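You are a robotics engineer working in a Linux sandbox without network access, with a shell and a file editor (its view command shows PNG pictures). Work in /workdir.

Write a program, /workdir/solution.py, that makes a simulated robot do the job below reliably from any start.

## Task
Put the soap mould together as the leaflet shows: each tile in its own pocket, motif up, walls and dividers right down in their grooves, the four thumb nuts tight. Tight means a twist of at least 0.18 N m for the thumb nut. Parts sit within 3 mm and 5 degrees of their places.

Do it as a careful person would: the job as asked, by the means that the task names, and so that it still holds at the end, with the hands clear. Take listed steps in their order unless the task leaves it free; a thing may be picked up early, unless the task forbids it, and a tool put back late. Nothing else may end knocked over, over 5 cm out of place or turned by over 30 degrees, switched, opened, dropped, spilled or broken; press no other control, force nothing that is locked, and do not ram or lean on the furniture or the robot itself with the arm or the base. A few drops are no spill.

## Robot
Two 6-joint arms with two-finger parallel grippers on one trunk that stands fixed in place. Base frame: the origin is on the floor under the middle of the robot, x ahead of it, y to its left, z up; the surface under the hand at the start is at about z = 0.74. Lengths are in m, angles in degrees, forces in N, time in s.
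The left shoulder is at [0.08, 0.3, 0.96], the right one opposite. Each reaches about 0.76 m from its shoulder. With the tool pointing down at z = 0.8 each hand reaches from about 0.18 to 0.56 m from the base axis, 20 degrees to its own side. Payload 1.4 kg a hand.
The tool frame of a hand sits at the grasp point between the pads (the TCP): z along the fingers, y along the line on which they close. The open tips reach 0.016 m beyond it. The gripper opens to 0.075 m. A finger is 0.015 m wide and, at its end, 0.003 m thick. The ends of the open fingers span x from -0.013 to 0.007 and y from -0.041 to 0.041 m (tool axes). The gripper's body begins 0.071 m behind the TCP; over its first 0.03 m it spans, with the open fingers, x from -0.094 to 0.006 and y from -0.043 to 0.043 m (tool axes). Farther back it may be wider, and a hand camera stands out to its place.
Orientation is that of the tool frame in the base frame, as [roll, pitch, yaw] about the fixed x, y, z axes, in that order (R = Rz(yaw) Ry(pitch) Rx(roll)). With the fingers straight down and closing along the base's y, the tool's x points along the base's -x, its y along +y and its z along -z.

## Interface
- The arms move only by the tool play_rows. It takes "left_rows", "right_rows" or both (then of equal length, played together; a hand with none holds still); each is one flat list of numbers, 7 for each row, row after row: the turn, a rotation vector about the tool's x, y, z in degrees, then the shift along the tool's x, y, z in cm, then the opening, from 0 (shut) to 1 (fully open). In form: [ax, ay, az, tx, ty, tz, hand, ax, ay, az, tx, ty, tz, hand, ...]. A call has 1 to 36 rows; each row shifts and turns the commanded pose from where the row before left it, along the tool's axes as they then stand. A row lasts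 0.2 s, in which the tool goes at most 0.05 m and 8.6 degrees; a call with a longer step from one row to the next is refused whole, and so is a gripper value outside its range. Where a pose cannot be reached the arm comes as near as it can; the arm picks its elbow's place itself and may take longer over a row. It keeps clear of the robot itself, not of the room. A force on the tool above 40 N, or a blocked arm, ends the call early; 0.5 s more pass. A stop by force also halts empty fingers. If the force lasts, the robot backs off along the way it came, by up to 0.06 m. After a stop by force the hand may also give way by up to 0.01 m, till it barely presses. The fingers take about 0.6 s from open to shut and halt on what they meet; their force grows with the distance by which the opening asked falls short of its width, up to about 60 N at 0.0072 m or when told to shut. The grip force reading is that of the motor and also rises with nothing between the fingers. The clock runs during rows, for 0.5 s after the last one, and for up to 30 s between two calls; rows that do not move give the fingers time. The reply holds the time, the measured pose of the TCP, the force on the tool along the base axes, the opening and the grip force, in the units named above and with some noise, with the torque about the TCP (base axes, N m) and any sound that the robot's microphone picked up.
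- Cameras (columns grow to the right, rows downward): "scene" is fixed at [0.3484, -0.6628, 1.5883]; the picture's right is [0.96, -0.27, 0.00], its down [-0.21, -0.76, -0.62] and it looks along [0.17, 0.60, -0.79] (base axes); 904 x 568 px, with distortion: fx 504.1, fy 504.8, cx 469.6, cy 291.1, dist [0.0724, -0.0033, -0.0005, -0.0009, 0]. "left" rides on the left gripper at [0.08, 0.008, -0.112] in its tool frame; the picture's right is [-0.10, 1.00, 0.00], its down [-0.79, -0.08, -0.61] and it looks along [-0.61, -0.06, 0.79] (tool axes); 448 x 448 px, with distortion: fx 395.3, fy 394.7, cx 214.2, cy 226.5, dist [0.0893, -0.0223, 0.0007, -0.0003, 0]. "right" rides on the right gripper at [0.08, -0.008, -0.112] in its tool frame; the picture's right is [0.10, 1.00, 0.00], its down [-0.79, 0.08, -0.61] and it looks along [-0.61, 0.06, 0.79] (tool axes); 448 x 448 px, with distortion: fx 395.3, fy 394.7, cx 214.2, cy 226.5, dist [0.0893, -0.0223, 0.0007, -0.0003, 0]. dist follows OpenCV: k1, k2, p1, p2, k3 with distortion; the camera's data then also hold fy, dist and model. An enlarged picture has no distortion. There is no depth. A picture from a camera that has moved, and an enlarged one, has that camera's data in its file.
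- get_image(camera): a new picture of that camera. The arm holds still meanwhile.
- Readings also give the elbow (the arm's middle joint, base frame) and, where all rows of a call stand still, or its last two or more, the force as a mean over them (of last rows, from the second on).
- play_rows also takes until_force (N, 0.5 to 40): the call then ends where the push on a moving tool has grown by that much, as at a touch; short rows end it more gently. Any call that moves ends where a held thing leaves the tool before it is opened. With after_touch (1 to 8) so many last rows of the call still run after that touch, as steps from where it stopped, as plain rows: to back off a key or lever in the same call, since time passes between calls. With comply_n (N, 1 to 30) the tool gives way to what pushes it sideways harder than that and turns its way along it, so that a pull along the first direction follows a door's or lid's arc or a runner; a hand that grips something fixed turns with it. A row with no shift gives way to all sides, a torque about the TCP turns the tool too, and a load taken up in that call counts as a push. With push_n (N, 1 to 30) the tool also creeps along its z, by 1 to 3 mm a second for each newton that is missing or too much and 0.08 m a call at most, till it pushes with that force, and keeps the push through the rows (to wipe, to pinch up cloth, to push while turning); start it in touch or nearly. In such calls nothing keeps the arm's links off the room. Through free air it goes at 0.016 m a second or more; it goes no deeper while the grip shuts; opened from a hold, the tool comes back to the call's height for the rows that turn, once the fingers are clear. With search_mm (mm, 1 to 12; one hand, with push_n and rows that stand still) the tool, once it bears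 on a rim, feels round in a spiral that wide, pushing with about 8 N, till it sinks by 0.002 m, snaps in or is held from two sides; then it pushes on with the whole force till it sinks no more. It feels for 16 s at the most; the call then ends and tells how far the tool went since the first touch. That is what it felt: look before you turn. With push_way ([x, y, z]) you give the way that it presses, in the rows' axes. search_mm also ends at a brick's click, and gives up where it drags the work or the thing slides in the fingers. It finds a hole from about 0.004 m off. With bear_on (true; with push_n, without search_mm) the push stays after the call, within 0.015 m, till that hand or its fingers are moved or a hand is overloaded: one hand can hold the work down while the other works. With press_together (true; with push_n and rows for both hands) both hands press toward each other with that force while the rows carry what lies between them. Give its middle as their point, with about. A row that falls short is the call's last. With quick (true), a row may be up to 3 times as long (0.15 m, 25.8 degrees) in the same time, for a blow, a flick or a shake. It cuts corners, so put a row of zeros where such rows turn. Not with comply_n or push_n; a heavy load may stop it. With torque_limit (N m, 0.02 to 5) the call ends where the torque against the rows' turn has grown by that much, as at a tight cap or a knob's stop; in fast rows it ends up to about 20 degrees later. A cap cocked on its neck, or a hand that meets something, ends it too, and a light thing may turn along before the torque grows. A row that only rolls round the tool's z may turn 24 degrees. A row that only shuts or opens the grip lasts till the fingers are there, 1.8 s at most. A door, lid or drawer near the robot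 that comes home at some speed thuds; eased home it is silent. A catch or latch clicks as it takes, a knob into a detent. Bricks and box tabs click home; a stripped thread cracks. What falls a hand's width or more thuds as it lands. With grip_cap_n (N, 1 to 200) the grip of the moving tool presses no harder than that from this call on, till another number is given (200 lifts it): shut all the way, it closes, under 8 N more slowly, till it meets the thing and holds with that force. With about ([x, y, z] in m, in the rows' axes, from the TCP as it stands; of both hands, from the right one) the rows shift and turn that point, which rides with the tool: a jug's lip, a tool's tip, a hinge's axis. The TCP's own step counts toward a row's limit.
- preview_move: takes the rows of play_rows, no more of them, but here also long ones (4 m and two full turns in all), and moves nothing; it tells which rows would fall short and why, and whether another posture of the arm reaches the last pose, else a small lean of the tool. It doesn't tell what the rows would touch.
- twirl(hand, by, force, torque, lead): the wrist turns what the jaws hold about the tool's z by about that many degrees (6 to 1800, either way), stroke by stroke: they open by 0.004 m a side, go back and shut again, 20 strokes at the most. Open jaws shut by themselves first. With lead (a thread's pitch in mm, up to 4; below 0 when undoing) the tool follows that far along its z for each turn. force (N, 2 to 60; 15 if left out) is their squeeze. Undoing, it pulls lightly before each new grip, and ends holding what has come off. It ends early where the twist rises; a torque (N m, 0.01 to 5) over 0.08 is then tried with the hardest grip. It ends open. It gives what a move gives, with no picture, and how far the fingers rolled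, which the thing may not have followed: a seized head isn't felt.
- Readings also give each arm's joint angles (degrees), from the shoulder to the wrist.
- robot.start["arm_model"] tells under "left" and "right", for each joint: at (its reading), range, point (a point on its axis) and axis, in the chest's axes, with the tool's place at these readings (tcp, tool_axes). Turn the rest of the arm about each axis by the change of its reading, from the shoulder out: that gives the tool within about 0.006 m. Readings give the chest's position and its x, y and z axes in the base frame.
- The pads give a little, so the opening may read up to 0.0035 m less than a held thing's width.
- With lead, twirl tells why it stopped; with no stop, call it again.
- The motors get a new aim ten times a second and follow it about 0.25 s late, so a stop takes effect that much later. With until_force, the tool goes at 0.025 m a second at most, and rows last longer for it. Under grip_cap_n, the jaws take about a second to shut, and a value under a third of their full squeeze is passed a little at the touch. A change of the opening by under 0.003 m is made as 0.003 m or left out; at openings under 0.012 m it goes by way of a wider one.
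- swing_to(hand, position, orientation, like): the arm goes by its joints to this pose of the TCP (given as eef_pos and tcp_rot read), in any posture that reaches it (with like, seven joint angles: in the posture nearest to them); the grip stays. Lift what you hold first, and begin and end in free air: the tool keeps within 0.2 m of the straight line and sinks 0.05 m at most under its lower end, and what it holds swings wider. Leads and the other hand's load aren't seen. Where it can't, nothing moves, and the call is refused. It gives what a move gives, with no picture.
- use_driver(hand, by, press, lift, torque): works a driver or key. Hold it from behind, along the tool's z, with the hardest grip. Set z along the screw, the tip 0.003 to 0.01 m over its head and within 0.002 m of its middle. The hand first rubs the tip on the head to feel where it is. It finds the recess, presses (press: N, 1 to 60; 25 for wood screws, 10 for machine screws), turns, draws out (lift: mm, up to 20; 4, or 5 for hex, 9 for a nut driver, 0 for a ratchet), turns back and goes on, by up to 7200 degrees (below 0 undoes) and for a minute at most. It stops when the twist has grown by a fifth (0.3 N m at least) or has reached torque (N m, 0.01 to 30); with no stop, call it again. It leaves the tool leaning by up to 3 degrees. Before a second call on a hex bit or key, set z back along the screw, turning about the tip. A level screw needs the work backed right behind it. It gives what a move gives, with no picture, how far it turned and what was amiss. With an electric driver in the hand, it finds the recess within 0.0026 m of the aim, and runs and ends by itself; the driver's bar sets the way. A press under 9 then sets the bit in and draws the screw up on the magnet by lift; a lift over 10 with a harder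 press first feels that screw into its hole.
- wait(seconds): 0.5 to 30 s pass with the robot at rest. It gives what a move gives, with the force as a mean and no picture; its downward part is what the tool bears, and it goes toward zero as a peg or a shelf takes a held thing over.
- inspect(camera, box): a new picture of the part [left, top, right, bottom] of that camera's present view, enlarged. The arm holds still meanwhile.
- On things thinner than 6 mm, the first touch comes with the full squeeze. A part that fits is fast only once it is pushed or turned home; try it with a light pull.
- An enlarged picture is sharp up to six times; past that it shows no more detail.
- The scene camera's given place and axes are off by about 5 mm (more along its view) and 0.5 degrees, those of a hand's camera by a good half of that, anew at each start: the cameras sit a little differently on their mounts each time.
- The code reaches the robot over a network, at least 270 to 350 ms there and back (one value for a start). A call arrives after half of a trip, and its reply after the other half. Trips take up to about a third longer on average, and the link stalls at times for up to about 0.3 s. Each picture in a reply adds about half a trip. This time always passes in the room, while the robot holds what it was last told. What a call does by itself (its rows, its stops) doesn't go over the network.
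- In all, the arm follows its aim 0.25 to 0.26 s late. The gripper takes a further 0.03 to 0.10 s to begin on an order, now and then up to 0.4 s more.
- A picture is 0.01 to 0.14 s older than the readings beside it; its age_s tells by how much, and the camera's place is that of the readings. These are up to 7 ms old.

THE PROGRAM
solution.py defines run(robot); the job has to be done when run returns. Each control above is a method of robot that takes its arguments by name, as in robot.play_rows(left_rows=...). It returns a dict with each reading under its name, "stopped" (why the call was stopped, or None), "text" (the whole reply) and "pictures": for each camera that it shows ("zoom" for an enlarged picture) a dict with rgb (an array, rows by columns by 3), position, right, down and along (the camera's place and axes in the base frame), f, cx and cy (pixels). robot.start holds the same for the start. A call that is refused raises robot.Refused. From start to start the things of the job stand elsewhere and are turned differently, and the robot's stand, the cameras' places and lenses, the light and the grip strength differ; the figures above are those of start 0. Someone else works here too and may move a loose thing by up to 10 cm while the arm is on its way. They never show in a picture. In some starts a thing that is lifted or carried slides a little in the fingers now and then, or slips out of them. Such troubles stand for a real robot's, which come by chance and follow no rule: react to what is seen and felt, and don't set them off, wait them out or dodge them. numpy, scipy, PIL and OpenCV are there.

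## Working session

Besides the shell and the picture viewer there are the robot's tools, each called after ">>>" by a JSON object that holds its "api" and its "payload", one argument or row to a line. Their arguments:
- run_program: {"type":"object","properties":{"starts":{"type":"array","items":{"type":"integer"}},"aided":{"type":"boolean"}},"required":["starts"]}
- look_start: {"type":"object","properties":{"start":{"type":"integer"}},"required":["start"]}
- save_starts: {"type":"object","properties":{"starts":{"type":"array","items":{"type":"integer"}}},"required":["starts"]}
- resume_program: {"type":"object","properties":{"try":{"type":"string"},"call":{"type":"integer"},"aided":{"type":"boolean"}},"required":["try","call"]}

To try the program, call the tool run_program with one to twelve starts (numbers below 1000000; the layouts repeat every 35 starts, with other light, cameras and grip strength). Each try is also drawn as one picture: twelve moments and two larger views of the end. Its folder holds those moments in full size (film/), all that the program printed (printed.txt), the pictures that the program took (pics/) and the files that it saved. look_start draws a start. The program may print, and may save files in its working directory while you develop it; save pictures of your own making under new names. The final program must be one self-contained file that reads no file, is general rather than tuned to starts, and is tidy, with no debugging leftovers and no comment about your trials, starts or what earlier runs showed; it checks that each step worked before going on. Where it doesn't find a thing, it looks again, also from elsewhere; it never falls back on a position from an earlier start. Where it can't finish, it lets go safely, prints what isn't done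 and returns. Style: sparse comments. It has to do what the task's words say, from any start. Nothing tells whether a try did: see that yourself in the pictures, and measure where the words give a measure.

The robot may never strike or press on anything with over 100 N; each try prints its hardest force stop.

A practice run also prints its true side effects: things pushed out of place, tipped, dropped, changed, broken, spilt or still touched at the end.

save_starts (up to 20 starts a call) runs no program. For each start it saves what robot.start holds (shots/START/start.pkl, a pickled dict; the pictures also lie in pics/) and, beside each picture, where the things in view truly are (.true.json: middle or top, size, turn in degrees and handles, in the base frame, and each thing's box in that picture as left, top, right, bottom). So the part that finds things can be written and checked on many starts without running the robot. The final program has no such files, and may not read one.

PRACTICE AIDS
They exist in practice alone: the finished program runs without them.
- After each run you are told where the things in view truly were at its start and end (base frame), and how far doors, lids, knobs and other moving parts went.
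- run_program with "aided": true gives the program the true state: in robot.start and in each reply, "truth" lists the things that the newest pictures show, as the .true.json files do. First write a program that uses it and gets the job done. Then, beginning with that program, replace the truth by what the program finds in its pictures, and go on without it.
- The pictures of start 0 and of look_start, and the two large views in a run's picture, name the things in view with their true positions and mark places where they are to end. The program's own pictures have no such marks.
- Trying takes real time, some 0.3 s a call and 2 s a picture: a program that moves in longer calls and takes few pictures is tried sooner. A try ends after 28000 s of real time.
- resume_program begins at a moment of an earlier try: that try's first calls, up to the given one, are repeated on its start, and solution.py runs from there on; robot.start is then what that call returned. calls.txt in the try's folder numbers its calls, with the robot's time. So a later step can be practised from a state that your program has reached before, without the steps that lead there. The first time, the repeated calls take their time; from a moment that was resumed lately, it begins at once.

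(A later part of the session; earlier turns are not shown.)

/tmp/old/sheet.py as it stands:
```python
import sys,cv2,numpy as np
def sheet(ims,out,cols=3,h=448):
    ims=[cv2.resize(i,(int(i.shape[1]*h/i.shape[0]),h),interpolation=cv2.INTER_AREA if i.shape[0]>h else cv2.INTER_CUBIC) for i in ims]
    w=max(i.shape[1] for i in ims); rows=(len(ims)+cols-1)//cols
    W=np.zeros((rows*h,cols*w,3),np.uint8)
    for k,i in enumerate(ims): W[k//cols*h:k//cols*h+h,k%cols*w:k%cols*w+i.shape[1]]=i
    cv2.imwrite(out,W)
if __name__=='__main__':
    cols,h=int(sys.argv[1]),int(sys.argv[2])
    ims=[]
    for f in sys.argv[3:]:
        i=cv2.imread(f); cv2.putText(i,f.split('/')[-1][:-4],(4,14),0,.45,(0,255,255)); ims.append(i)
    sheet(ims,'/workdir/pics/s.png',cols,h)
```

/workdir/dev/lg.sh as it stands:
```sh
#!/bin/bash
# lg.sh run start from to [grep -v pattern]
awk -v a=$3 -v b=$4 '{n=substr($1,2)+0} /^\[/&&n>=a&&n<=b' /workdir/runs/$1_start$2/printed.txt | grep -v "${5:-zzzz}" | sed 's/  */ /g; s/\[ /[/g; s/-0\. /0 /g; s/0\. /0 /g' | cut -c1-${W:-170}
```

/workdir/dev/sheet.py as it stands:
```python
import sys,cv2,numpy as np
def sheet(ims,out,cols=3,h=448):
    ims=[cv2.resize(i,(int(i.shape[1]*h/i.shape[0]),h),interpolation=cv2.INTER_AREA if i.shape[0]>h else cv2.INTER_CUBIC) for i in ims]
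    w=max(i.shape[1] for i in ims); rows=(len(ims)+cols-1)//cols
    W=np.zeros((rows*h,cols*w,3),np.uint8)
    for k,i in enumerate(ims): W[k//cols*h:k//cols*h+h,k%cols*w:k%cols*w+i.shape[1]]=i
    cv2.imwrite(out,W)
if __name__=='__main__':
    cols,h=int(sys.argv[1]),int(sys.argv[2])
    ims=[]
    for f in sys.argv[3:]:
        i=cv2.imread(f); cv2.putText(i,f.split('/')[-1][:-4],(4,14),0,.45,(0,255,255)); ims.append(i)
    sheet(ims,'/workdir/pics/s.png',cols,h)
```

```bash
cd /workdir && cat src/70_hands.py src/80_job.py
```

```text
# ---------------------------------------------------------------- what the hands do

def spiral(part, T, radius, rows):
    """Poses that circle in on this one; a long part is also turned to and fro."""
    middle, length = (T @ part.T)[:3, 3], part.shape.size[0]
    twist = UP * 1.2 / length * (length > 0.1)
    return [shift(r * np.cos(k), r * np.sin(k)) @ about(middle, twist * r * np.sin(0.6 * k)) @ T
            for r, k in zip(np.linspace(radius, 0, rows), np.arange(rows) * np.pi / 4 + RNG.uniform(0, 6))]


class Hands(Lookout):
    def press(self, arm, poses, force):
        """Lets the tool creep straight down, till it pushes with that force, while it goes through these poses."""
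        path = self.rig.reachable(arm, poses + [raised(poses[-1], -0.01)])
        way = arm.read[:3, :3].T @ unit(path.pop()[:3, 3] - path[-1][:3, 3])
        return self.rig.play({arm: path}, push_n=force, push_way=way.tolist())

    def rise(self, arm, height=HOVER):
        """Lifts the tool straight up, as far as the arm can."""
        start = arm.tool.T
        for _ in range(3):
            risen = arm.tool.T[2, 3] - start[2, 3]
            poses = line(raised(start, risen), raised(start, height), 0.015)
            poses = poses[:np.r_[arm.ease(arm.solve(poses)) > -6 * DEG, False].argmin()]
            if poses and risen < height - 0.007:
                self.rig.follow({arm: self.rig.reachable(arm, poses)})

    def withdraw(self, arms):
        """Takes these hands, all at once, up from the table or back from the other hand, and turns their arms outwards."""
        paths = {}
        for arm in arms:
            q = arm.solve(arm.tool.T @ shift(z=-0.05))
            if arm.tool.T[2, 3] < TABLE + 0.15 or arm.ease(q) < 0:
                q = lifted(arm, arm.q, TABLE + 0.15)
            paths[arm] = self.rig.rows_through(arm, [q, q - (0.25, 0, 0, 0, 0, 0)], 0.02)
        self.rig.follow(paths)

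    def approach(self, arm, thing, target, opening):
        """Brings the tool over a pose that is tied to a thing, and corrects it by what the hand's camera shows."""
        self.use(arm)
        hover = lambda: lookout(arm, raised(target(), HOVER), opening, self.around(thing))
        self.swing(arm, hover(), opening)
        for reach in (5, 2, 2):
            self.sight(arm, thing, reach)
            if gap(arm.tool.T, hover())[0] < 0.003:
                break
            self.rig.move(arm, hover())
        return target()

    def close(self, way):
        arm, part = way.arm, way.part
        self.rig.grip({arm: 0}, grip_cap_n=200)
        if not max(-0.004, -0.6 * way.width) < arm.opening - way.width < 0.002:
            self.rig.grip({arm: way.opening})
            raise Trouble(f'the fingers missed the {part.name}')
        part.attach(arm.tool)
        middle = apply(part.T, UP * part.shape.size[2] / 2)
        across = part.T[:3, :3] @ way.grasp[:3, 1]
        part.T = shift(y=-middle[1]) @ about(middle, np.cross(across, (0, 1, 0))) @ part.T
        arm.held, arm.way, arm.width, arm.tries = part, way, arm.opening, 0

    def release(self, arm, spare=0.004):
        part, arm.held = arm.held, None
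        self.rig.grip({arm: arm.width + 0.001 + spare})
        part.attach(None)

    def pick(self, way):
        arm, part, rig = way.arm, way.part, self.rig
        part.handled += 1
        F, size = stance(part)
        depth = size[2] + 0.003 - apply(inverse(F) @ way.pick(), TIPS)[:, 2].min()
        clear = lambda: shift(*depth * stance(part)[0][:3, 2]) @ way.pick()
        self.approach(arm, part, lambda: raised(clear(), -depth), way.opening)
        T, F = way.pick(), stance(part)[0]
        rig.settle(arm, clear(), 0.001, tries=2)
        rig.move(arm, T, step=0.012)
        rig.settle(arm, T, 0.0012, tries=2)
        if gap(arm.tool.T, T)[0] > 0.004:
            raise Trouble(f'the hand does not get down to the {part.name}')
        in_mould = not gaps(size, np.array([planar(F)[0]]), planar(F)[1], [self.base]).any()
        if propped(part):
            part.T = about(F[:3, 3], F[:3, 0] * way.lean) @ part.T
            rig.move(arm, part.T @ way.grasp, step=0.006)
        self.close(way)
        self.rise(arm, SKIM if part.kind == 'nut' and upright(part) else max(HOVER, in_mould * (ENTRY[part.kind] + 0.01)))

    def put_down(self, arm, goal, blindly=False):
        part = arm.held
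        self.swing(arm, raised(goal @ inverse(part.T), 0.06 if blindly else SKIM if part.kind == 'nut' else 0.02))
        if not blindly:
            self.watch([arm], part, 1, mould=False)
        T = goal @ inverse(part.T)
        self.rig.play({arm: self.rig.rows_along(arm, [raised(T, 0.008), raised(T, -0.001)], 0.005)}, until_force=18)
        if not blindly:
            self.rig.settle(arm, T, 0.002, tries=1)
        self.release(arm, 0.008)
        part.T = flat(*part.T[:2, 3], 0, 0) @ shift(*-goal[:2, 3]) @ goal
        self.rise(arm)
        if part.kind == 'nut' and goal[2, 2] < 0.9:
            self.lose(part)
            self.search()
        else:
            part.T = stance(part)[0] if part.kind == 'nut' else part.T
            self.sight(arm, part)

    def hand_over(self, give, take, meeting):
        giver, taker, part, rig = give.arm, take.arm, give.part, self.rig
        self.pick(give)
        self.swing(giver, meeting @ give.grasp)
        self.swing(taker, part.world @ take.grasp @ shift(z=-0.05), take.opening)
        for doubt, back in ((1, 0.025), (0.5, 0)):
            self.watch([giver, taker], part, doubt, mould=False)
            rig.settle(taker, part.world @ take.grasp @ shift(z=-back), 0.0012, tries=2)
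        self.close(take)
        giver.held = None
        rig.grip({giver: give.opening})
        rig.move(giver, giver.tool.T @ shift(z=-0.05))
        self.park(giver)

    def misfit(self, part, where):
        """How far the corners of the part's underside are beside their places, and how high the lowest and the highest are."""
        points = corners(part.shape.hull[0])[::2] * (part.kind != 'nut')
        off = apply(inverse(self.base.world @ where) @ part.world, points) - points
        return abs(off[:, :2]).max(), off[:, 2].min(), off[:, 2].max()

    def seated(self, part, where):
        aside, low, high = self.misfit(part, where)
        return aside < 0.004 and low < 0.0035 and high < min(0.55 * ENTRY[part.kind], 0.005)

    def fix(self, part, slot, where):
        slot.part, part.parent, part.T = part, self.base, where.copy()

    def holding(self, arm, where, height):
        """The tool's pose that has its part that high over a place, as level as the arm's reach allows."""
        goal = self.base.world @ where
        tilt = np.cross(UP, (inverse(goal) @ arm.held.world)[:3, 2])
        return arm.first_reached([raised(goal @ pose(turn(share * tilt)) @ inverse(arm.held.T), height) for share in (0, 0.3, 0.6, 1)])

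    def place(self, arm, slot, where):
        """Sets a part over its place while both cameras watch, dips it till it enters, and then works it home."""
        rig, part, entry = self.rig, arm.held, ENTRY[slot.kind]
        tool_at = functools.partial(self.holding, arm, where)
        self.use(arm)
        self.swing(arm, arm.first_reached([tool_at(entry + height) for height in (0.012, 0.008, 0.005)]))
        arms = [arm] + [rig.other(arm)] * self.observe(rig.other(arm), self.base.world @ where, part)
        self.watch(arms, part, 1)
        for height in (0.008, 0.005, 0.005):
            rig.follow({arm: rig.way_in(arm, tool_at(entry + height))})
            self.watch(arms, part, 0.5)
            if self.misfit(part, where)[0] < 0.0015:
                break
        if part.name != slot.name:
            raise Trouble(f'the tile in the hand turns out to be {part.name}')
        dips = pushes = 0
        reached = np.inf
        while not self.seated(part, where):
            aside, low, high = self.misfit(part, where)
            entered = aside < 0.004 and high < entry - (0.0015 if high - low < 0.005 else 0.01)
            nearly = dips + pushes > 2 and aside < 0.004 and low < 0.0035 and high < entry
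            if entered and pushes > 3 and high < entry / 2 or part.kind == 'tile' and nearly:
                break
            if dips > 10 or pushes > 5 or arm.pivoted() > 25 * DEG:
                raise Trouble(f'the {part.name} does not go home')
            if entered and high < reached - 0.004:
                depth = entry - 0.014 if high > entry - 0.008 > 0.03 else -0.002
                rig.play({arm: rig.rows_along(arm, [tool_at(depth)], 0.005)}, until_force=18)
                reached = high
            elif entered:
                pushes += 1
                self.press(arm, spiral(part, tool_at((low + high) / 2), min(0.001 * pushes, 0.003), 16), 8)
            elif part.kind == 'tile' and aside < 0.004 and dips % 3:
                level = lambda T: flat(*T[:2, 3], 0, yaw_of(T))
                self.press(arm, spiral(part, level(self.base.world @ where) @ inverse(level(part.world)) @ arm.tool.T, 0.005, 32), 6)
                dips += 1
            else:
                if dips:
                    rig.trim(arm, 0.7, low < entry + 0.0015)
                over, under = tool_at(entry + 0.003), tool_at(entry - 0.005)
                dip = line(over, under, 0.003) + spiral(part, under, 0.003, 20 * (dips % 3 == 2))
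                rig.play({arm: rig.way_in(arm, over) + rig.reachable(arm, dip)})
                dips, reached = dips + 1, np.inf
            self.watch(arms, part, 0.6)
        self.release(arm, 0.003)
        part.T = raised(self.base.world @ where, max(self.misfit(part, where)[1] - 0.004, 0) / 2)
        self.rise(arm)
        part.attach(self.base)
        self.watch(arms, part, 0.6)
        if not self.seated(part, where):
            part.attach(None)
            raise Trouble(f'the {part.name} does not sit right')
        self.fix(part, slot, where)

    def follow_nut(self, arm, nut):
        """Fits the mould, with the nut on its stud, to a new picture."""
        mould, before = [self.base] + self.riders(self.base), nut.T
        view = self.rig.look(arm)
        for k in (1, 3):
            priors = {nut: spread((0, 0, 1), 0), self.base: on_table(3 * k, 1.2 * k), arm.tool: spread(0.7, 0.15)}
            fit = Fit([view], mould, priors, self.things, spacing=3)
            if fit.search([self.base, arm.tool], mould, 4000 * k).search([nut], [nut], 100).refine().support()[0] > 0.41 + 0.01 * k * k:
                arm.keep_fix()
                nut.T = before
                return
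            fit.undo()
        self.lose(self.base)
        raise Trouble('the mould is not where it was')

    def tighten(self, slot):
        """Spins a nut most of the way down with a light grip, then turns it with the full grip till it resists."""
        rig, nut = self.rig, slot.part
        nut.handled += 1
        arm, tilt, first, last, entry = strokes(rig.arms, nut)
        turning = lambda a, b, step: rig.reachable(arm, [raised(nut_pose(nut, yaw, tilt), (yaw - a) * PITCH if yaw <= a else 0.012)
                                                         for yaw in np.linspace(a, b, int(abs(a - b) / step) + 2)])
        twist = lambda: rig.reply[arm.name + '_moment'][2]
        self.use(arm)
        self.swing(arm, raised(nut_pose(nut, entry, tilt), HOVER), 0.042)
        self.follow_nut(arm, nut)
        rig.move(arm, raised(nut_pose(nut, entry, tilt), 0.015), nut_pose(nut, entry, tilt), step=0.012)
        start, idle = entry, [0.1]
        for _ in range(int(11 * 2 * np.pi / (first - last)) + 3):
            if gap(arm.tool.T, nut_pose(nut, start, tilt))[0] > 0.025:
                raise Trouble('a finger has caught on the mould')
            rig.settle(arm, nut_pose(nut, start, tilt), 0.0018, 0, tries=1)
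            rig.settle(arm, nut_pose(nut, start, tilt), 0.0035, 0, tries=1)
            if gap(arm.tool.T, nut_pose(nut, start, tilt))[0] > 0.006:
                raise Trouble('the fingers do not get round the nut')
            arm.asked, yaw = 0, last
            spinning = nut.T[2, 3] + (last - start) * PITCH > NUT_SEAT + 0.0004
            if spinning:
                stopped = rig.play({arm: turning(start, last, 13 * DEG)}, quick=True, grip_cap_n=12)
                idle.append(twist())
            else:
                rig.grip({arm: 0}, grip_cap_n=200)
                ends = np.linspace(start, last, int((start - last) / (40 * DEG)) + 2)
                for begin, yaw in zip(ends, ends[1:]):
                    stopped = rig.play({arm: turning(begin, yaw, 5 * DEG)[1:]}, onward=True, torque_limit=0.45)
                    slot.tight = 'torque' in (stopped or '') or twist() > max(np.median(idle), 0.1) + 0.26
                    if slot.tight or stopped:
                        break
            if stopped:
                yaw = last + (yaw_of(arm.tool.T @ inverse(nut_pose(nut, last, tilt))) + 0.3) % (2 * np.pi) - 0.3
            elif arm.opening < 0.018:
                slot.part, slot.tight = None, False
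                self.lose(nut)
                raise Trouble('the nut is not on its stud')
            nut.T[2, 3] = NUT_SEAT if stopped else max(nut.T[2, 3] + (yaw - start) * PITCH, NUT_SEAT)
            start = entry if slot.tight else first
            if stopped or not spinning:
                rig.grip({arm: 0.042})
            arm.asked = 0.042
            rig.follow({arm: turning(yaw, start, 22 * DEG)}, onward=True, quick=True)
            if slot.tight:
                return self.rise(arm)
            self.follow_nut(arm, nut)
        raise Trouble('a nut does not get tight')

    def slide(self, arm, thing, touch, move, hook):
        """Moves a thing along the table with the shut fingertips, which either press on it or reach behind it."""
        rig = self.rig
        thing.handled += 1
        T = self.approach(arm, thing, lambda: thing.world @ touch, 0)
        rig.move(arm, raised(T, HOVER), raised(T, 0.002), step=0.012)
        tips = apply(T, TIPS).mean(0)
        pull = apply(move, tips) - tips
        if hook:
            rig.move(arm, shift(*pull + 0.012 * unit(pull)) @ T, step=0.008)
            rig.move(arm, shift(*pull) @ T, step=0.008)
        else:
            self.press(arm, [T] * 5 + line(T, shift(*pull + 0.005 * unit(pull)) @ T, 0.008), 8 if thing is self.rack else 5)
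        thing.T = move @ thing.T
        self.rise(arm)
        if grounded(thing):
            self.sight(arm, thing, 12)
        else:
            self.lose(thing)
            self.search()

    def drag_base(self, target):
        """Pinches a stud, or if need be a nut, with each hand and takes the base as far towards the target as there is a way."""
        rig, base = self.rig, self.base
        height = max([0.062] + [t.T[2, 3] + t.shape.size[2] + 0.002 for t in self.riders(base) if t.kind != 'nut'])
        for (nuts, opening), share in itertools.product(((False, 0.026), (True, 0.042)), (1, 0.6, 0.3)):
            goal = between(base.world, target, share)
            studs = [np.r_[slot.poses[0][:2, 3], height] for slot in self.steps[-1] if nuts or not slot.part]
< truncated lines 286-314 >
...------------------------- the job

EASY, AWKWARD = 5, 14


class Job(Hands):
    def goals(self, slot):
        return [self.base.world @ where for where in slot.poses]

    def nearest_first(self, thing):
        return sorted(self.rig.arms, key=lambda arm: np.linalg.norm(thing.world[:3, 3] - arm.foot))

    def anywhere(self, arms, part):
        return lambda spots, yaws: awkwardness(arms, part.kind, spots, yaws, 0.46)

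    def relocate(self, part, cost_of, ghosts=(), suits=lambda goal: True):
        """Moves a part to a free place on the table, if there is a way."""
        goals = free_places(part, self.things + list(ghosts), self.outline, cost_of)
        for batch in (goals[:4], goals[4:12], goals[12:]):
            batch = list(filter(suits, batch))
            for arm in self.nearest_first(part) if batch else ():
                way = plan(arm, part, self.things, batch, 0.012)
                if way and way.cost < 2 * AWKWARD:
                    self.pick(way)
                    self.put_down(arm, way.goal)
                    return True
        return False

    def clear_away(self, parts, ghosts):
        """Moves parts out of the way of these shapes, and if possible also out of the rack's way."""
        lane = complex(*self.rack.world[:2, 3]) - np.linspace(0.05, 0.2, 4)[:, None]
        for part in parts:
            reach = self.anywhere(self.nearest_first(part)[:1], part)
            if not self.relocate(part, lambda spots, yaws: reach(spots, yaws) + 3 * (abs(spots - lane).min(0) < 0.11), ghosts):
                return False
        return True

    def shove(self, thing, cost_of):
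        """Slides a thing to a place where it costs less, if there is a way."""
        riders, ways = self.riders(thing), []
        for arm in self.rig.arms:
            for points, hook in contacts(arm, thing, riders):
                if hook or not (riders and ways):
                    way = slide_plan(arm, thing, riders, points, hook, self.things, self.outline, functools.partial(cost_of, arm))
                    ways += [(way[0] + (not hook) * (50 if riders else 15) + 2 * whim(thing), arm, hook, *way[1:])] if way else []
        for _, arm, hook, touch, move, blockers in sorted(ways, key=lambda way: way[0]):
            ghosts = [Thing(t.kind, between(t.world, move @ t.world, s)) for t in [thing] + riders for s in (0.33, 0.67, 1)]
            if self.clear_away(blockers, ghosts):
                self.slide(arm, thing, touch, move, hook)
                return True
        return False

    def draw_near(self, part):
        """Slides a part that is hard to take, or the rack that it stands in, to a better place, if there is a way."""
        wanted = self.riders(self.rack) if part.parent else [part]
        limit = EASY if part.parent or grounded(part) and stance(part)[1][2] < 0.02 else 3 * AWKWARD
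        if all(any((way := plan(arm, t, self.things)) and way.cost < limit for arm in self.nearest_first(t)) for t in wanted):
            return False
        reach = 0.47 if part.parent or grounded(part) else 0.62
        return self.shove(part.chain()[-1], lambda arm, moves, turns: sum(
            awkwardness([arm], t.kind, planar(t.world)[0] + moves, yaw_of(t.world) + turns, reach) for t in wanted))

    def stand_up(self, nut):
        """Sets a nut down more upright than it lies, or at least in the open, if there is a way."""
        now = np.arccos(np.clip(nut.world[2, 2], -1, 1)) / DEG
        places = free_places(Thing('nut', stance(nut)[0]), self.around(nut), self.outline, self.anywhere(self.rig.arms, nut))[::3]
        for incline in [a for a in (0, 10, 20, 90, 100, 110) if a < now - 25] + [now]:
            goals = [T @ nut_rest(incline * DEG) @ flat(0, 0, 0, spin * DEG) for T in places for spin in range(0, 180, 30 if now > 150 else 180)]
            for arm in self.nearest_first(nut):
                way = goals and plan(arm, nut, self.things, goals, 0.012)
                if way and way.cost < 2 * AWKWARD:
                    self.pick(way)
                    self.put_down(arm, way.goal)
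                    return True
        return False

    def return_rack(self):
        while self.rack_home is not None and self.rack in self.things and self.rack.handled < 12:
            off, askew = planar(self.rack.T)[0] - planar(self.rack_home)[0], wrap(yaw_of(self.rack.T) - yaw_of(self.rack_home), np.pi)
            cost_of = lambda arm, moves, turns: (abs(off + moves) / 0.005) ** 2 + ((askew + turns) / (3.2 * DEG)) ** 2
            if cost_of(None, 0, 0) < 40 or not self.shove(self.rack, cost_of):
                return

    def arrange(self):
        """Takes the base to where the arms reach all that is left to do, and moves the nuts that the mould would shut in."""
        for _ in range(4):
            needs = []
            for slot in [s for s in self.slots if not s.done]:
                sides = {self.nearest_first(t)[0] for t in self.loose() if t.name == slot.name and slot.kind != 'nut'}
                needs.append((slot, {arm: 12 * bool(sides and arm not in sides) for arm in self.rig.arms}))
            target, blockers = base_target(self.base, needs, self.around(self.base, *self.riders(self.base)), self.outline)
            mould = [Thing('base', target)] + [Thing(slot.kind, target @ slot.poses[0]) for slot in self.slots]
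            for nut in [t for t in self.loose() if t.kind == 'nut' and t not in blockers]:
                ways = (plan(arm, nut, mould + [t for t in self.loose() if t.kind == 'nut']) for arm in self.nearest_first(nut))
                blockers += [nut] * (not any(way and way.cost < EASY for way in ways))
            if self.clear_away(blockers, [Thing('base', between(self.base.world, target, share)) for share in (0.33, 0.67, 1)]):
                if gap(target, self.base.world)[0] < 1e-6:
                    return
                self.drag_base(target)

    def deliver(self, arm, slots):
        """Puts the part in this hand into one of the slots, or else down on the table."""
        def easiest(goals):
            poses = np.array(goals).reshape(-1, 4, 4) @ inverse(part.T)
            cost = strain(arm, poses, ENTRY[part.kind] + 0.008, 4 * DEG) + 0.3 * abs(arm.solve(poses) - arm.q).max(1) ** 2
            cost += [max(0.002 - clearance(T, hand_points(arm.width + 0.004), self.around(part), table=False), 0) / 0.0005 for T in poses]
            return (cost + 0.05 * np.arange(len(poses))).argmin() if np.isfinite(cost).any() else None

        part = arm.held
        arm.tries += 1
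        options = [(slot, where) for slot in slots if slot.name == part.name for where in slot.poses]
        if options and arm.tries <= 3 and arm.pivoted() < 25 * DEG:
            i = easiest([self.base.world @ where for _, where in options])
            if i is not None:
                return self.place(arm, *options[i])
        for blindly in (False, True)[arm.tries > 5:]:
            part.T = inverse(arm.way.grasp) if blindly else part.T
            lying = Thing(part.kind, pose(arm.way.attitude, part.world[:3, 3]))
            goals = free_places(lying, self.around(part), self.outline, self.anywhere([arm], part))
            i = easiest(goals)
            if i is not None:
                return self.put_down(arm, goals[i], blindly)
        raise Trouble(f'there is no place for the {part.name}')

    def bring(self, part, slot):
        """Makes a part ready for a slot that it cannot be taken straight to; tells whether there was a way."""
        entry, goals = ENTRY[slot.kind], self.goals(slot)
        if self.draw_near(part):
            return True
        if part.kind == 'nut' and not upright(part):
            return self.stand_up(part)
        ways = [way for way in (plan(arm, part, self.things) for arm in self.rig.arms) if way]
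        if upright(part) and 'divider' not in part.kind:
            for arm in self.rig.arms if ways else ():
                suits = lambda goal: (way := plan(arm, part, self.things, goals, entry, at=goal)) and way.cost < AWKWARD - 3
                if plan(arm, part, self.things, goals, entry, offered=True) and self.relocate(part, self.anywhere([arm], part), suits=suits):
                    return True
            return False
        for to_table in (False, True):
            for giver in [way.arm for way in ways]:
                taker = self.rig.other(giver)
                if to_table:
                    standing = Thing(part.kind, shift(0.4, 0, TABLE))
                    goals = free_places(standing, self.around(part), self.outline, self.anywhere([taker], part))[:6]
                way = goals and handover(giver, taker, part, self.things, goals, entry)
                if way:
                    self.hand_over(*way)
                    return True
        return False

    def fill(self, slots):
        """Takes up a part for one of these slots, or does what is needed before that."""
        pairs = [(slot, part) for slot in slots for part in self.loose() if part.name == slot.name]
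        for part in [t for t in self.loose() if t.fallen]:
            self.scrutinise(part)
        strays = [t for t in self.loose() if t.parent is None and not grounded(t)]
        if strays:
            top = max(strays, key=lambda t: stance(t)[0][2, 3])
            if all(part is not top for _, part in pairs):
                if self.relocate(top, self.anywhere(self.nearest_first(top)[:1], top)) or self.draw_near(top):
                    return
            pairs = [(slot, part) for slot, part in pairs if part is top] or pairs
        if not pairs:
            self.search()
            if any(t.name == slot.name for t in self.loose() for slot in slots):
                return
            raise Trouble(f'the {slots[0].name} is nowhere to be seen')
        best = None
        for rank in (0, 1):
            for slot, part in pairs:
                if upright(part) and not (best and best.cost < EASY):
                    way = plan(self.nearest_first(part)[rank], part, self.things, self.goals(slot), ENTRY[slot.kind])
                    best = way if way and (not best or way.cost < best.cost) else best
        if not best or best.cost > AWKWARD:
            pairs.sort(key=lambda pair: np.linalg.norm(pair[1].world[:3, 3] - self.nearest_first(pair[1])[0].foot))
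            if any(self.bring(part, slot) for slot, part in pairs):
                return
            if not best:
                self.arranged = None
                raise Trouble(f'no hand can bring the {pairs[0][1].name} to its place')
        elif (best.cost > EASY or best.part.parent) and self.draw_near(best.part):
            return
        self.pick(best)

    def adopt(self):
        """Counts parts that turn out to lie in their places."""
        for slot, part in itertools.product(self.due(), self.loose()):
            for where in slot.poses:
                if not slot.part and part.parent is None and part.name == slot.name:
                    aside, low, _ = self.misfit(part, where)
                    if self.seated(part, where) or part.kind == 'nut' and upright(part) and aside < 0.009 and low < 0.006:
                        self.fix(part, slot, where)

    def advance(self):
        """Does the next thing that is due, and tells whether there was any."""
        self.adopt()
        due, holding = self.due(), [arm for arm in self.rig.arms if arm.held]
        if not due:
            return False
        if self.base not in self.things:
            self.search()
            if self.base not in self.things:
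                raise Trouble('the base is nowhere to be seen')
        elif holding:
            self.deliver(holding[0], [slot for slot in due if not slot.part])
        elif self.arranged is None or gap(self.arranged, self.base.world)[0] > 0.03:
            self.arrange()
            self.arranged = self.base.world
        elif any(slot.part for slot in due):
            self.tighten(next(slot for slot in due if slot.part))
        else:
            if all(t.parent is self.base for t in self.parts if 'divider' in t.kind):
                self.return_rack()
            self.fill(due)
        return True

    def recover(self, looking=True):
        """Gets the hands clear after a trouble, and looks at what has changed."""
        rig = self.rig
        for arm in rig.arms:
            part = arm.held
            if part and (arm.opening < 0.6 * arm.width or part.parent is not arm.tool):
                arm.held = None
                if part.parent is arm.tool:
                    self.lose(part)
            if not arm.held and arm.asked == 0 and arm.opening > 0.002:
                rig.grip({arm: arm.opening + 0.008})
            if not arm.held and arm.tool.T[2, 3] < TABLE + 0.15 and self.alarm is None:
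                self.alarm = arm.tool.T[:3, 3]
        if apart(rig.left.body(), rig.right.body()) < 0.03:
            self.withdraw([arm for arm in rig.arms if not arm.held])
        for arm in sorted(rig.arms, key=lambda arm: bool(arm.held)):
            if arm.tool.T[2, 3] < TABLE + 0.15:
                self.rise(arm, HOVER + (ENTRY[arm.held.kind] if arm.held else 0))
            if rig.other(arm).held and not arm.held:
                self.park(arm)
        if looking and self.outline is None:
            self.prepare()
        elif looking and self.alarm is not None:
            self.search()

    def finish(self, troubled):
        """Puts down what is still held, and takes the hands away."""
        for _ in range(8):
            try:
                if troubled:
                    self.recover(looking=False)
                for arm in sorted(self.rig.arms, key=lambda arm: not arm.held):
                    if arm.held:
                        self.deliver(arm, [])
                    self.park(arm)
                return
            except Exception as trouble:
                print('Trouble:', trouble)
                troubled = True

    def work(self):
        troubled, troubles = True, []
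        for _ in range(300):
            try:
                if troubled:
                    self.recover()
                    troubled = False
                if not self.advance():
                    break
            except Exception as trouble:
                print('Trouble:', trouble)
                progress = sum(slot.done for slot in self.slots)
                troubled, troubles = True, [past for past in troubles if past[0] == progress] + [(progress, str(trouble))]
                if len(troubles) > 20 or troubles.count(troubles[-1]) > (3 if 'nowhere' in str(trouble) else 7):
                    break
        self.finish(troubled)
        left = [slot.name + ' is not ' + ('tight' if slot.part else 'in its place') for slot in self.slots if not slot.done]
        print('Not done: ' + '; '.join(left) if left else 'The mould is put together.')


def run(robot):
    Job(robot).work()
```

```bash
cd /workdir && W=170 bash dev/lg.sh 056 225 1770 1860 | head -70; ls runs/056_start225/fits | awk -F_ '$1>=1780 && $1<=1850' | tr '\n' ' '
```

```text
[1770 5138s] fit sight 0.97/88 bar 0.97/88 [0 2. 0 0 0 0.2] [-0.1 -0.8 1.6 0.2 0.1 0 ]
[1772 5140s] fit sight 0.94/73 bar 0.94/73 [0 0.4 0 0 0 0 ] [0 -0.2 -0.2 0.1 0.1 0 ]
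[1774 5144s] play right 22 pos [549.85 -357.03 762.62] off [24.58 -0.07 -2.11] [0.7 -6.2 -0.3] F [3.7, 0.4, 6.5] w 0.0
[1777 5146s] fit sight 0.95/97 bar 0.95/97 [0 8.1 0 0 0 -0.7] [0 -0.3 0.4 0 0.1 0 ]
[1777 5146s] > return_rack
[1777 5146s] > pick right bar(0.544,-0.369,0.740,-91) cost 2.8 lean 0 tilt 25 at -6 open 52
[1779 5148s] fit sight 0.92/80 bar 0.92/80 [-1. 12.8 0 0 0 0.4] [-0.2 -1.1 -0.2 0.1 0.1 0 ]
[1781 5149s] fit sight 0.95/110 bar 0.95/110 [-1.1 0.9 0 0 0 -0.1] [-0.4 -0.5 0.6 0 0.1 0 ]
[1788 5154s] > place right slot bar (-0.104,0.000,0.070,-90)
[1793 5171s] fit watch 0.48/949 bar 0.40/254 [1.7 -0.1 3.8 0 -1.5 -0.1]|base 0.46/29 [-1.1 1.4 0 0 0 -0.1] [0.1 0.9 4.4 0.4 0 -0.4] [0.1 -0.8 1.4 0.3 -0.5 0.4]
[1793 5172s] fit watch 0.54/959 bar 0.58/253 [-1. 0.5 0.2 0 -0.1 -0.3]|base 0.73/38 [0.2 -0.8 0 0 0 0.4] [0.7 -0.3 0.7 0 0 0.1] [1. 0.6 0.4 0.1 -0.6 0.1]
[1796 5176s] fit watch 0.55/935 bar 0.60/248 [-0.9 -0.1 0.2 0.1 -0.1 -0.1]|base 0.57/26 [0.6 -1.1 0 0 0 0 ] [1.4 -0.3 -0.4 0.1 0.2 -0.1] [0.2 1.1 -0.5 0 -0.1 0 ]
[1796 5176s] misfit [-2.3 -2.4 31.3 -0.2 0 0.1] xy 2.6 z 31.2..31.4
[1799 5179s] fit watch 0.57/958 bar 0.59/256 [0.5 0.1 -0.1 0 0.1 0 ]|base 0.81/61 [0.2 -0.2 0 0 0 0 ] [0.5 -0.2 0.5 0 -0.1 0 ] [0.1 0.2 -0.2 0 0 0 ]
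[1799 5179s] misfit [0.2 0 24.7 0.2 -0.1 -0.2] xy 0.3 z 24.5..25.0
[1802 5184s] fit watch 0.53/942 bar 0.56/264 [-1.8 -0.5 1.4 0 0.5 0.2]|base 0.85/51 [1.1 0.1 0 0 0 0.1] [0 -1.2 0.6 0 -0.3 0.1] [0.8 -0.4 -0.4 0 0.2 -0.1]
[1802 5184s] misfit [-2. -1.6 15.4 0.2 0.4 -0.1] xy 2.0 z 14.6..16.2
[1805 5192s] fit watch 0.54/933 bar 0.61/262 [-1.2 0 0.2 0.1 -0.1 0.1]|base 0.73/58 [0.6 0 0 0 0 0.1] [-0.7 -0.6 -1.3 0.2 0.1 0 ] [0.3 -0.1 -0.3 0 0.2 -0.2]
[1805 5192s] misfit [-1.9 -2.2 4.1 -0.2 0.1 0 ] xy 2.2 z 3.8..4.3
[1808 5203s] fit watch 0.55/896 bar 0.60/260 [-1.8 0 0.3 0.1 0 0 ]|base 0.68/41 [0.6 -0.1 0 0 0 0.1] [0.3 -1.2 -1.4 -0.1 0.1 -0.1] [0.6 0.4 -1.1 0.1 0 0 ]
[1808 5203s] misfit [-3.6 -2. 4.1 -0.2 0.1 0 ] xy 3.6 z 3.8..4.4
[1809 5224s] play right 16 pos [511.33 -16.27 830.28] off [1.99 0.37 -0.67] [0.5 -0.1 -0.1] F [-1.1, -1.3, 9.0] w 33.0
[1811 5229s] fit watch 0.53/923 bar 0.63/260 [-0.3 0 0.1 0 0.6 0.1]|base 0.72/42 [0.1 -0.9 0 0 0 0 ] [0.7 0 -0.8 -0.3 -0.1 0.1] [0 0.7 -0.3 0 0 0 ]
[1811 5229s] misfit [-1.4 -2.2 3.9 0.2 0 0 ] xy 2.2 z 3.7..4.0
[1812 5249s] play right 16 pos [510.02 -13.86 831.39] off [1.23 1.98 0.8 ] [0.4 -0.8 0.2] F [-1.0, -1.6, 6.7] w 33.0
[1814 5253s] fit watch 0.50/919 bar 0.55/261 [-0.4 0 0.1 0 0.5 0 ]|base 0.72/56 [-0.2 -0.8 0 0 0 0 ] [-0.1 0 -0.7 0.2 0.1 0.1] [0 -0.1 -0.1 -0.2 -0.1 0 ]
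[1814 5253s] misfit [0.7 -0.8 5.3 -0.8 0.1 0.1] xy 0.9 z 5.0..5.7
[1815 5271s] play right 16 pos [510.75 -13.3 831.28] off [1. 1.23 -0.79] [0.3 0.2 -0.1] F [1.1, -0.3, 8.9] w 33.0
[1817 5276s] fit watch 0.54/922 bar 0.65/263 [1. 0 -0.1 0 0.6 0 ]|base 0.76/56 [0.3 -0.5 0 0 0 -0.1] [0.5 -0.6 0.3 -0.2 -0.2 0.1] [0.5 0.1 -0.3 0 -0.1 0 ]
[1817 5276s] misfit [1.9 -2. 4. 0.4 0 0 ] xy 2.0 z 3.8..4.1
[1818 5294s] play right 16 pos [510.08 -13.59 830.61] off [1.16 1.96 -0.12] [0.5 -0.5 0.1] F [2.4, -0.7, 10.6] w 33.0
[1820 5299s] fit watch 0.54/903 bar 0.60/262 [0.1 0 0.1 0.1 0.6 0 ]|base 0.78/57 [-0.1 -1.2 0 0 0 0 ] [0.5 -0.1 -1.7 -0.1 0 0 ] [0 0.8 -0.5 -0.1 -0.1 0 ]
[1820 5299s] misfit [-0.3 -0.9 5.2 -0.3 0 0.1] xy 1.1 z 5.0..5.3
[1821 5307s] misfit [-0.1 -2.4 7.5 -0.5 -0.3 0 ] xy 2.4 z 6.9..8.1
[1825 5311s] fit watch 0.48/970 base 0.68/59 [1.4 -0.4 0 0 0 0 ] [1.1 -1.6 -0.1 0.2 0.2 -0.2] [1.2 0.7 -0.8 0.1 -0.3 0.1]
[1825 5311s] fit watch 0.51/964 base 0.68/59 [1.4 1.4 0 0 0 0.1] [0.9 -1.7 1.7 0.2 0.1 -0.2] [1.6 -0.2 -0.7 0.3 -0.4 0.2]
[1825 5311s] misfit [0.2 -1. 1.5 7.2 0 0.1] xy 1.3 z -0.7..3.7
[1825 5311s] > return_rack
[1825 5311s] > pick right nut(0.384,-0.242,0.740,-27) cost 0.3 lean 0 tilt 15 at -1 open 42
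[1828 5316s] fit sight 0.72/65 nut 0.72/65 [3.5 2.5 0 0 0 0.1] [1. 0 2. 0 0.1 0 ]
[1830 5317s] fit sight 0.81/66 nut 0.81/66 [-0.3 -0.4 0 0 0 0 ] [0 0 0.9 0 0 0 ]
[1832 5318s] fit sight 0.79/64 nut 0.79/64 [0.4 0.2 0 0 0 0 ] [0.6 0.1 1.2 -0.1 0 0 ]
[1839 5322s] > place right slot nut (-0.104,0.084,0.086,140)
[1843 5333s] fit watch 0.57/771 nut 0.57/94 [1.9 1.6 -2.5 0.4 -0.5 0 ]|base 0.24/23 [0.4 3. 0 0 0 0 ] [-1.8 -0.5 4.6 0.2 0.3 0.2] [2.8 1.2 -1.4 0.5 -0.1 -0.3]
[1846 5336s] fit watch 0.55/783 nut 0.56/96 [-0.1 -0.1 0.1 0 0 0 ]|base 0.20/30 [0.1 0.2 0 0 0 -0.1] [-0.4 0 0 0 0 0 ] [0.1 -0.4 -0.4 0 0.1 0 ]
[1846 5336s] misfit [0.6 0.8 12.6 -0.3 -0.3 -0.5] xy 0.8 z 12.6..12.6
[1849 5340s] fit watch 0.56/782 nut 0.58/94 [0.1 0.1 -0.1 0 -0.1 0 ]|base 0.32/28 [0.3 0.3 0 0 0 0.1] [-1. 0.1 -1. 0 -0.1 0 ] [0.6 0 -0.2 0.1 0 0 ]
[1849 5340s] misfit [0.6 1.2 3.5 0.2 -0.3 -0.1] xy 1.2 z 3.5..3.5
[1852 5344s] fit watch 0.54/763 nut 0.59/97 [0.4 0.4 -0.5 0.1 -0.2 0 ]|base 0.28/26 [-0.3 0.2 0 0 0 0 ] [0 0 0.2 0 0 0 ] [0.1 0 -0.2 0 0 0 ]
[1852 5344s] misfit [0.6 -0.4 -0.4 0.2 -0.2 0.1] xy 0.6 z -0.4..-0.4
[1853 5346s] misfit [0.9 1.5 0.1 0.3 -0.4 0.1] xy 1.5 z 0.1..0.1
[1856 5348s] fit watch 0.58/776 base 0.13/19 [-0.4 0 0 0 0 0 ] [0.4 -0.5 1.6 0.1 0.1 -0.1] [-0.1 -0.1 -0.6 0 0 0.1]
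[1856 5348s] misfit [-0.7 -0.6 -5.4 0.7 0.2 0 ] xy 0.7 z -5.4..-5.4
[1856 5348s] > tighten slot nut
[1859 5353s] fit follow_nut 0.37/1008 base 0.36/303 [5. -8.3 0 0 0 -0.2] [0.8 0.1 2. -0.5 0.4 0 ]
[1859 5353s] fit follow_nut 0.37/1013 base 0.36/305 [5.7 -9.3 0 0 0 -0.2] [0.2 0 0.8 -0.4 0.3 0.1]
[1859 5353s] > lose base(0.404,-0.012,0.740,176)
[1859 5353s] !! in tighten the mould is not where it was
[1859 5353s] > recover
[1860 5354s] > search
1781_sight.jpg 1793_watch.jpg 1796_watch.jpg 1799_watch.jpg 1802_watch.jpg 1805_watch.jpg 1808_watch.jpg 1811_watch.jpg 1814_watch.jpg 1817_watch.jpg 1820_watch.jpg 1825_watch.jpg 1828_sight.jpg 1830_sight.jpg 1832_sight.jpg 1843_watch.jpg 1846_watch.jpg 1849_watch.jpg 
```

```bash
cd /workdir && cat src/20_vision.py
```

```text
# ---------------------------------------------------------------- fitting shapes to pictures

# Sections of a finger: height, back and front along the tool's x, and thickness, in mm.
FINGER = np.array([(15.5, -5, 6.5, 2.4), (8, -12, 6.5, 3.8), (0, -20, 6.5, 5.3), (-13, -33, 6.5, 8), (-22, -44, 6.5, 12),
                   (-37, -66, 6.5, 19), (-47, -96, 6.5, 26), (-60, -96, 6.5, 28)]) * MM
DIRECTIONS = 12


def corners(box):
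    return np.array(list(itertools.product(*box)))


class View:
    """A picture, the frame of the camera that took it, and what hides the scene in it."""

    def __init__(self, picture, camera, screens=(), doubt=spread(1.3, 0.22)):
        self.rgb, self.camera, self.screens = picture['rgb'], camera, [DECK, *screens]
        self.f = np.array([picture['f'], picture.get('fy', picture['f'])])
        self.centre = np.array([picture['cx'], picture['cy']])
        self.dist = picture.get('dist')
        self.size = np.array(self.rgb.shape[1::-1])
        self.free = np.ones(self.rgb.shape[:2], np.uint8)
        tone = cv2.GaussianBlur(100 * np.log(self.rgb + np.float32(60)), (0, 0), 0.8)
        self.slopes = [cv2.Sobel(tone, cv2.CV_32F, *d, scale=16).astype(np.int16) for d in ((1, 0), (0, 1))]
        self.doubt = doubt

    def frozen(self):
        self.camera = Node(self.camera.world)
        return self

    def pixels(self, X):
        x = X[..., :2] / np.maximum(X[..., 2:], 1e-3)
        if self.dist is not None:
            k1, k2, p1, p2 = self.dist[:4]
            r = np.minimum((x * x).sum(-1, keepdims=True), 2.0)
            x = x * (1 + k1 * r + k2 * r * r + 2 * x @ np.array([[p2], [p1]])) + r * (p2, p1)
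        return x * self.f + self.centre

    def project(self, points):
        return self.pixels(apply(inverse(self.camera.world), points))

    def rays(self, uv):
        X = np.concatenate([(uv - self.centre) / self.f, 0 * uv[..., :1] + 1], -1)
        for _ in range(4):
            X[..., :2] += (uv - self.pixels(X)) / self.f
        return X @ self.camera.world[:3, :3].T

    def on_plane(self, uv, height):
        rays, eye = self.rays(uv), self.camera.world[:3, 3]
        return eye[:2] + rays[..., :2] * (height - eye[2]) / np.minimum(rays[..., 2:], -1e-3)

    def nearest(self, uv):
        """The rows and columns of the pixels nearest to these points."""
        return tuple(np.moveaxis(np.clip(np.round(uv), 0, self.size - 1).astype(int), -1, 0)[::-1])

    def inside(self, uv, border=3):
        return ((uv > border) & (uv < self.size - 1 - border)).all(-1) & (self.free[self.nearest(uv)] > 0)

    def lines(self):
        """The ends of the picture's straight edges."""
        finder = cv2.createLineSegmentDetector(cv2.LSD_REFINE_STD)
        found = [finder.detect(cv2.sqrt(self.rgb[..., c] * np.float32(255)).astype(np.uint8))[0] for c in (0, 1)]
        ends = np.vstack([np.zeros((0, 1, 4))] + [f for f in found if f is not None]).reshape(-1, 2, 2)
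        return ends[self.inside(ends.mean(1)) & (np.linalg.norm(ends[:, 0] - ends[:, 1], axis=1) > 12)]

    def trace(self, chains, blur):
        """How much of an edge the picture shows along each chain of points, and the share of the chain that is in view."""
        uv = self.project(chains)
        seen, way, (v, u) = self.inside(uv[:, :-1]), np.diff(uv, axis=1), self.nearest(uv[:, :-1])
        layer = np.round(np.arctan2(way[..., 0], -way[..., 1]) / np.pi * DIRECTIONS).astype(int) % DIRECTIONS
        return (self.edge_maps(blur)[layer, v + 1, u + 1] * seen).mean(1) / 50, seen.mean(1)

    def mask_gripper(self, opening, margin=1.2 * MM):
        hulls = [corners([(-0.096, -0.001), (-0.06, 0.06), (-0.085, -0.059)])]
        for side in (1, -1):
            rings = [[(x, side * (opening / 2 + y), z) for x in (back, front) for y in (0, thick)]
                     for z, back, front, thick in FINGER]
            hulls += [np.array(a + b) for a, b in zip(rings, rings[1:])]
        for hull in hulls:
            uv = self.pixels(apply(inverse(self.camera.T), hull))
            cv2.fillConvexPoly(self.free, cv2.convexHull(np.clip(uv, -9999, 9999).astype(np.int32)), 0)
        size = 2 * int(margin / 0.14 * self.f[0]) + 3
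        self.free = cv2.erode(self.free, np.ones((size, size), np.uint8))
        return self

    @functools.lru_cache(maxsize=14)
    def edge_maps(self, blur):
        """How much of an edge there is near each pixel (in hundredths), for each direction, less the local average."""
        gx, gy = (g / np.float32(128) for g in self.slopes)
        xx, yy, xy = (np.einsum('ijk,ijk->ij', a, b) for a, b in ((gx, gx), (gy, gy), (gx, gy)))
        strength = np.sqrt(xx + yy)
        bins = (np.arctan2(2 * xy, xx - yy) * (DIRECTIONS / 2 / np.pi)) % DIRECTIONS
        ridge = np.maximum(strength - cv2.blur(strength, (7, 7)), 0)
        ridge *= self.free / (ridge + 1.5) * (100 * math.hypot(blur, 0.8))
        maps = np.zeros((DIRECTIONS, *(self.size[::-1] + 2)), np.int16)
        for k in range(DIRECTIONS):
            layer = ridge * np.clip(abs(abs(bins - k) - DIRECTIONS / 2) - (DIRECTIONS / 2 - 1.4), 0, 1)
            maps[k, 1:-1, 1:-1] = cv2.GaussianBlur(layer, (0, 0), blur) - cv2.blur(layer, (25, 25))
        return np.clip(maps, -127, 127).astype(np.int8)


class Edges:
    """The points on some things' edges that a view should show."""

    def __init__(self, view, things, others, spacing):
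        self.view = view
        eye, to_camera = view.camera.world[:3, 3], inverse(view.camera.world)
        solids = [(inverse(t.world), t.shape) for t in {*things, *others, *view.screens}]
        rows, owner = [np.zeros((0, 7))], []
        for k, thing in enumerate(things):
            W = thing.world
            local_eye = apply(inverse(W), eye)
            S = thing.shape.samples(local_eye)
            X = apply(to_camera @ W, S[:, :3])
            sight = unit(local_eye - S[:, :3])
            scale = view.f[0] / np.maximum(X[:, 2], 1e-3)
            across = np.cross(S[:, 3:6], sight)
            along = np.linalg.norm(across, axis=1) * scale
            facing = np.c_[(S[:, 6:9] * sight).sum(1), (S[:, 9:12] * sight).sum(1)]
            keep = (X[:, 2] > 0.03) & (S[:, 16] < S[:, 17] * along / spacing) & (S[:, 15] * along > 1.2)
            keep &= (facing.max(1) > -0.1) & view.inside(view.pixels(X))
            S, facing, scale = S[keep], facing[keep], scale[keep]
            faint = ((facing > 0) & (facing * S[:, 12:14] * scale[:, None] < 3) & (S[:, 12:14] < 0.09)).any(1)
            faint |= (facing.min(1) > 0) & ('divider' in thing.kind)
            probe = apply(W, S[:, :3] + 0.25 * MM * (S[:, 6:9] + S[:, 9:12]))
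            seen = probe[:, 2] > TABLE - 0.02
            for to_local, solid in solids:
                local, origin = apply(to_local, probe), apply(to_local, eye)
                near = np.flatnonzero(seen & blocked(origin, local, solid.hull))
                seen[near[blocked(origin, local[near], solid.boxes)]] = False
            weight = S[:, 14] * np.where(faint, 0.25, 1)
            rows.append(np.c_[S[:, :6], weight][seen])
            owner += [k] * int(seen.sum())
        rows = np.vstack(rows)
        self.things, self.owner = things, np.array(owner, int)
        self.local, self.tangent, self.weight = rows[:, :3], rows[:, 3:6], rows[:, 6]

    def locate(self, priors):
        """Their pixels, their normals in the picture, and how the pixels move with the free frames."""
        view, C = self.view, self.view.camera.world
        W = np.array([t.world for t in self.things])[self.owner]
        X = np.einsum('nij,nj->ni', W[:, :3, :3], self.local) + W[:, :3, 3]
        Xc = apply(inverse(C), X)
        self.uv = view.pixels(Xc)
        lens = np.zeros((len(X), 2, 3))
        lens[:, 0, 0] = lens[:, 1, 1] = 1
        lens[:, :, 2] = -Xc[:, :2] / Xc[:, 2:]
        lens = (lens * (view.f[0] / Xc[:, 2, None, None])) @ C[:3, :3].T
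        t = unit(np.einsum('nij,njk,nk->ni', lens, W[:, :3, :3], self.tangent))
        self.normal = np.c_[-t[:, 1], t[:, 0]]
        blocks = []
        for node, root in priors.items():
            sign = np.array([node in t.chain() for t in self.things])[self.owner] - 1.0 * (node in view.camera.chain())
            N = node.world
            motion = np.concatenate([lens, np.cross((X - N[:3, 3])[:, None], lens)], 2)
            blocks.append(sign[:, None, None] * (motion @ (np.kron(np.eye(2), N[:3, :3]) @ root)))
        self.jacobian = np.concatenate(blocks, 2) if blocks else np.zeros((len(X), 2, 0))
        return self

    def score(self, steps, blur):
        maps = self.view.edge_maps(blur)
        pick = slice(None, None, 1 + len(self.uv) * len(steps) // 1000000)
        layer = np.round(np.arctan2(self.normal[pick, 1], self.normal[pick, 0]) / np.pi * DIRECTIONS).astype(int)
        J, steps = self.jacobian[pick].astype(np.float32), steps.astype(np.float32)
        u, v = (np.clip(self.uv[pick, i, None].astype(np.float32) + 1.5 + J[:, i] @ steps.T, 0, self.view.size[i] + 1)
                .astype(np.int32) for i in (0, 1))
        return (self.weight[pick] * pick.step / 100).astype(np.float32) @ maps[layer[:, None] % DIRECTIONS, v, u]

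    def measure(self, reach):
        """The offset of the picture's edge from each point along its normal, and how clear that edge is."""
        s = np.arange(-reach - 1, reach + 1.1, 0.5)
        grid = (self.uv[:, None] + self.normal[:, None] * s[:, None]).astype(np.float32)
        gx, gy = (cv2.remap(g, grid[..., 0], grid[..., 1], cv2.INTER_CUBIC) / 128 for g in self.view.slopes)
        nx, ny = self.normal.T[:, :, None, None]
        across, along = (np.linalg.norm(g, axis=2) for g in (gx * nx + gy * ny, gy * nx - gx * ny))
        a, b, c = across[:, :-2], across[:, 1:-1], across[:, 2:]
        clear = np.clip(b - 1.5 * along[:, 1:-1] - 0.5 * across.min(1, keepdims=True), 0, None)
        clear = clear / (clear + 2.5) * ((b >= a) & (b > c))
        i = np.arange(len(b)), (clear * np.exp(-0.5 * (s[1:-1] / reach) ** 2 * 2)).argmax(1)
        self.offset = s[1:-1][i[1]] + 0.25 * np.clip((a[i] - c[i]) / np.minimum(a[i] - 2 * b[i] + c[i], -1e-6), -2, 2)
        self.clear = clear[i] * self.view.inside(self.uv + self.normal * self.offset[:, None], 2)
        return self


class Fit:
    """Moves the frames in priors (frame: spread, or a root of its covariance) so that the things match the views."""

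    def __init__(self, views, things, priors, others=(), spacing=5.0):
        self.views, self.things, self.others, self.spacing = views, list(things), list(others), spacing
        self.priors = {n: np.diag(p)[:, p > 0] if p.ndim == 1 else p for n, p in priors.items()}
        ends = np.cumsum([0] + [p.shape[1] for p in self.priors.values()])
        self.slices = {n: slice(a, b) for n, a, b in zip(self.priors, ends, ends[1:])}
        self.start = {n: n.T.copy() for n in self.priors}
        self.x = np.zeros(ends[-1])
        self.covariance = np.eye(len(self.x))
        self.edges = []

    def put(self, x):
        self.x = x
        for node, root in self.priors.items():
            node.T = self.start[node] @ from_twist(root @ x[self.slices[node]])

    def undo(self):
        self.put(0 * self.x)

    def collect(self, things=None, views=None):
        edges = [Edges(view, things or self.things, self.things + self.others, self.spacing) for view in views or self.views]
        self.edges = [e for e in edges if len(e.owner)]

    def search(self, nodes=None, things=None, count=4000):
        """Tries poses from all over the prior, and closes in on the best of them."""
        nodes = nodes or list(self.priors)
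        self.collect(things, [view for view in self.views if {*nodes} & {*view.camera.chain()}] if len(nodes) == 1 else None)
        if not self.edges:
            return self
        free = np.zeros(len(self.x), bool)
        for node in nodes:
            free[self.slices[node]] = True
        J = np.vstack([e.locate(self.priors).jacobian.reshape(-1, len(free)) for e in self.edges])[:, free]
        power, axes = np.linalg.eigh(2 * J.T @ J / len(J))
        reach = np.sqrt(np.maximum(power, 1e-9))
        tries = RNG.normal(size=(count, free.sum())) * 1.2 @ axes.T - self.x[free]
        tries[0] = 0
        for blur, keep in ((4.0, 60), (4.0, 40), (2.0, 25), (2.0, 15), (1.0, 8), (1.0, 1))[2 * (reach.max() < 5):]:
            steps = np.zeros((len(tries), len(free)))
            steps[:, free] = tries
            value = sum(e.score(steps, blur) for e in self.edges) - 0.5 * ((self.x + steps) ** 2).sum(1)
            best, open_ = [], np.ones(len(tries), bool)
            while open_.any() and len(best) < keep:
                best.append(tries[np.where(open_, value, -np.inf).argmax()])
                open_ &= np.linalg.norm((tries - best[-1]) @ axes * reach, axis=1) > 0.5 * blur
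            jitter = RNG.normal(size=(len(best), 1500 // len(best), free.sum())) * np.minimum(0.45 * blur / reach, 0.6)
            jitter[:, 0] = 0
            tries = (np.array(best)[:, None] + jitter @ axes.T).reshape(-1, free.sum())
        x = self.x.copy()
        x[free] += best[0]
        self.put(x)
        return self

    def refine(self, reaches=(3.0, 2.0, 1.5)):
        self.collect()
        for reach in reaches if self.edges else ():
            J = np.vstack([np.einsum('ni,nik->nk', e.locate(self.priors).normal, e.jacobian) for e in self.edges])
            offset = np.concatenate([e.measure(reach).offset for e in self.edges])
            trust = np.concatenate([e.weight * e.clear for e in self.edges]) / 0.6 ** 2
            step = np.zeros(len(self.x))
            for _ in range(4):
                w = trust / (1 + ((offset - J @ step) / (0.35 * reach)) ** 2) ** 2
                H = J.T @ (J * w[:, None]) + np.eye(len(step))
                step = np.linalg.solve(H, J.T @ (w * offset) - self.x)
            self.covariance = np.linalg.inv(H)
            self.put(self.x + step)
        for e in self.edges:
            e.locate({}).measure(1.5)
        return self

    def support(self, *things):
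        """The share of the expected edge points (of these things) that the pictures bear out, and their number."""
        found = total = 0.0
        for e in self.edges:
            w = e.weight * np.array([not things or t in things for t in e.things])[e.owner]
            found += w @ (np.minimum(e.clear / 0.4, 1) * np.exp(-0.5 * (e.offset / 0.8) ** 2))
            total += w.sum()
        return found / max(total, 1e-9), total

    def error(self, node):
        root, s = self.priors[node], self.slices[node]
        return root @ self.covariance[s, s] @ root.T
```

```bash
cd /workdir && python dev/sheet.py 1 440 runs/056_start225/fits/1799_watch.jpg runs/056_start225/fits/1825_watch.jpg && ls runs/056_start225/pics | awk -F_ '$1>=1 ' | wc -l
```

```text
1746
```

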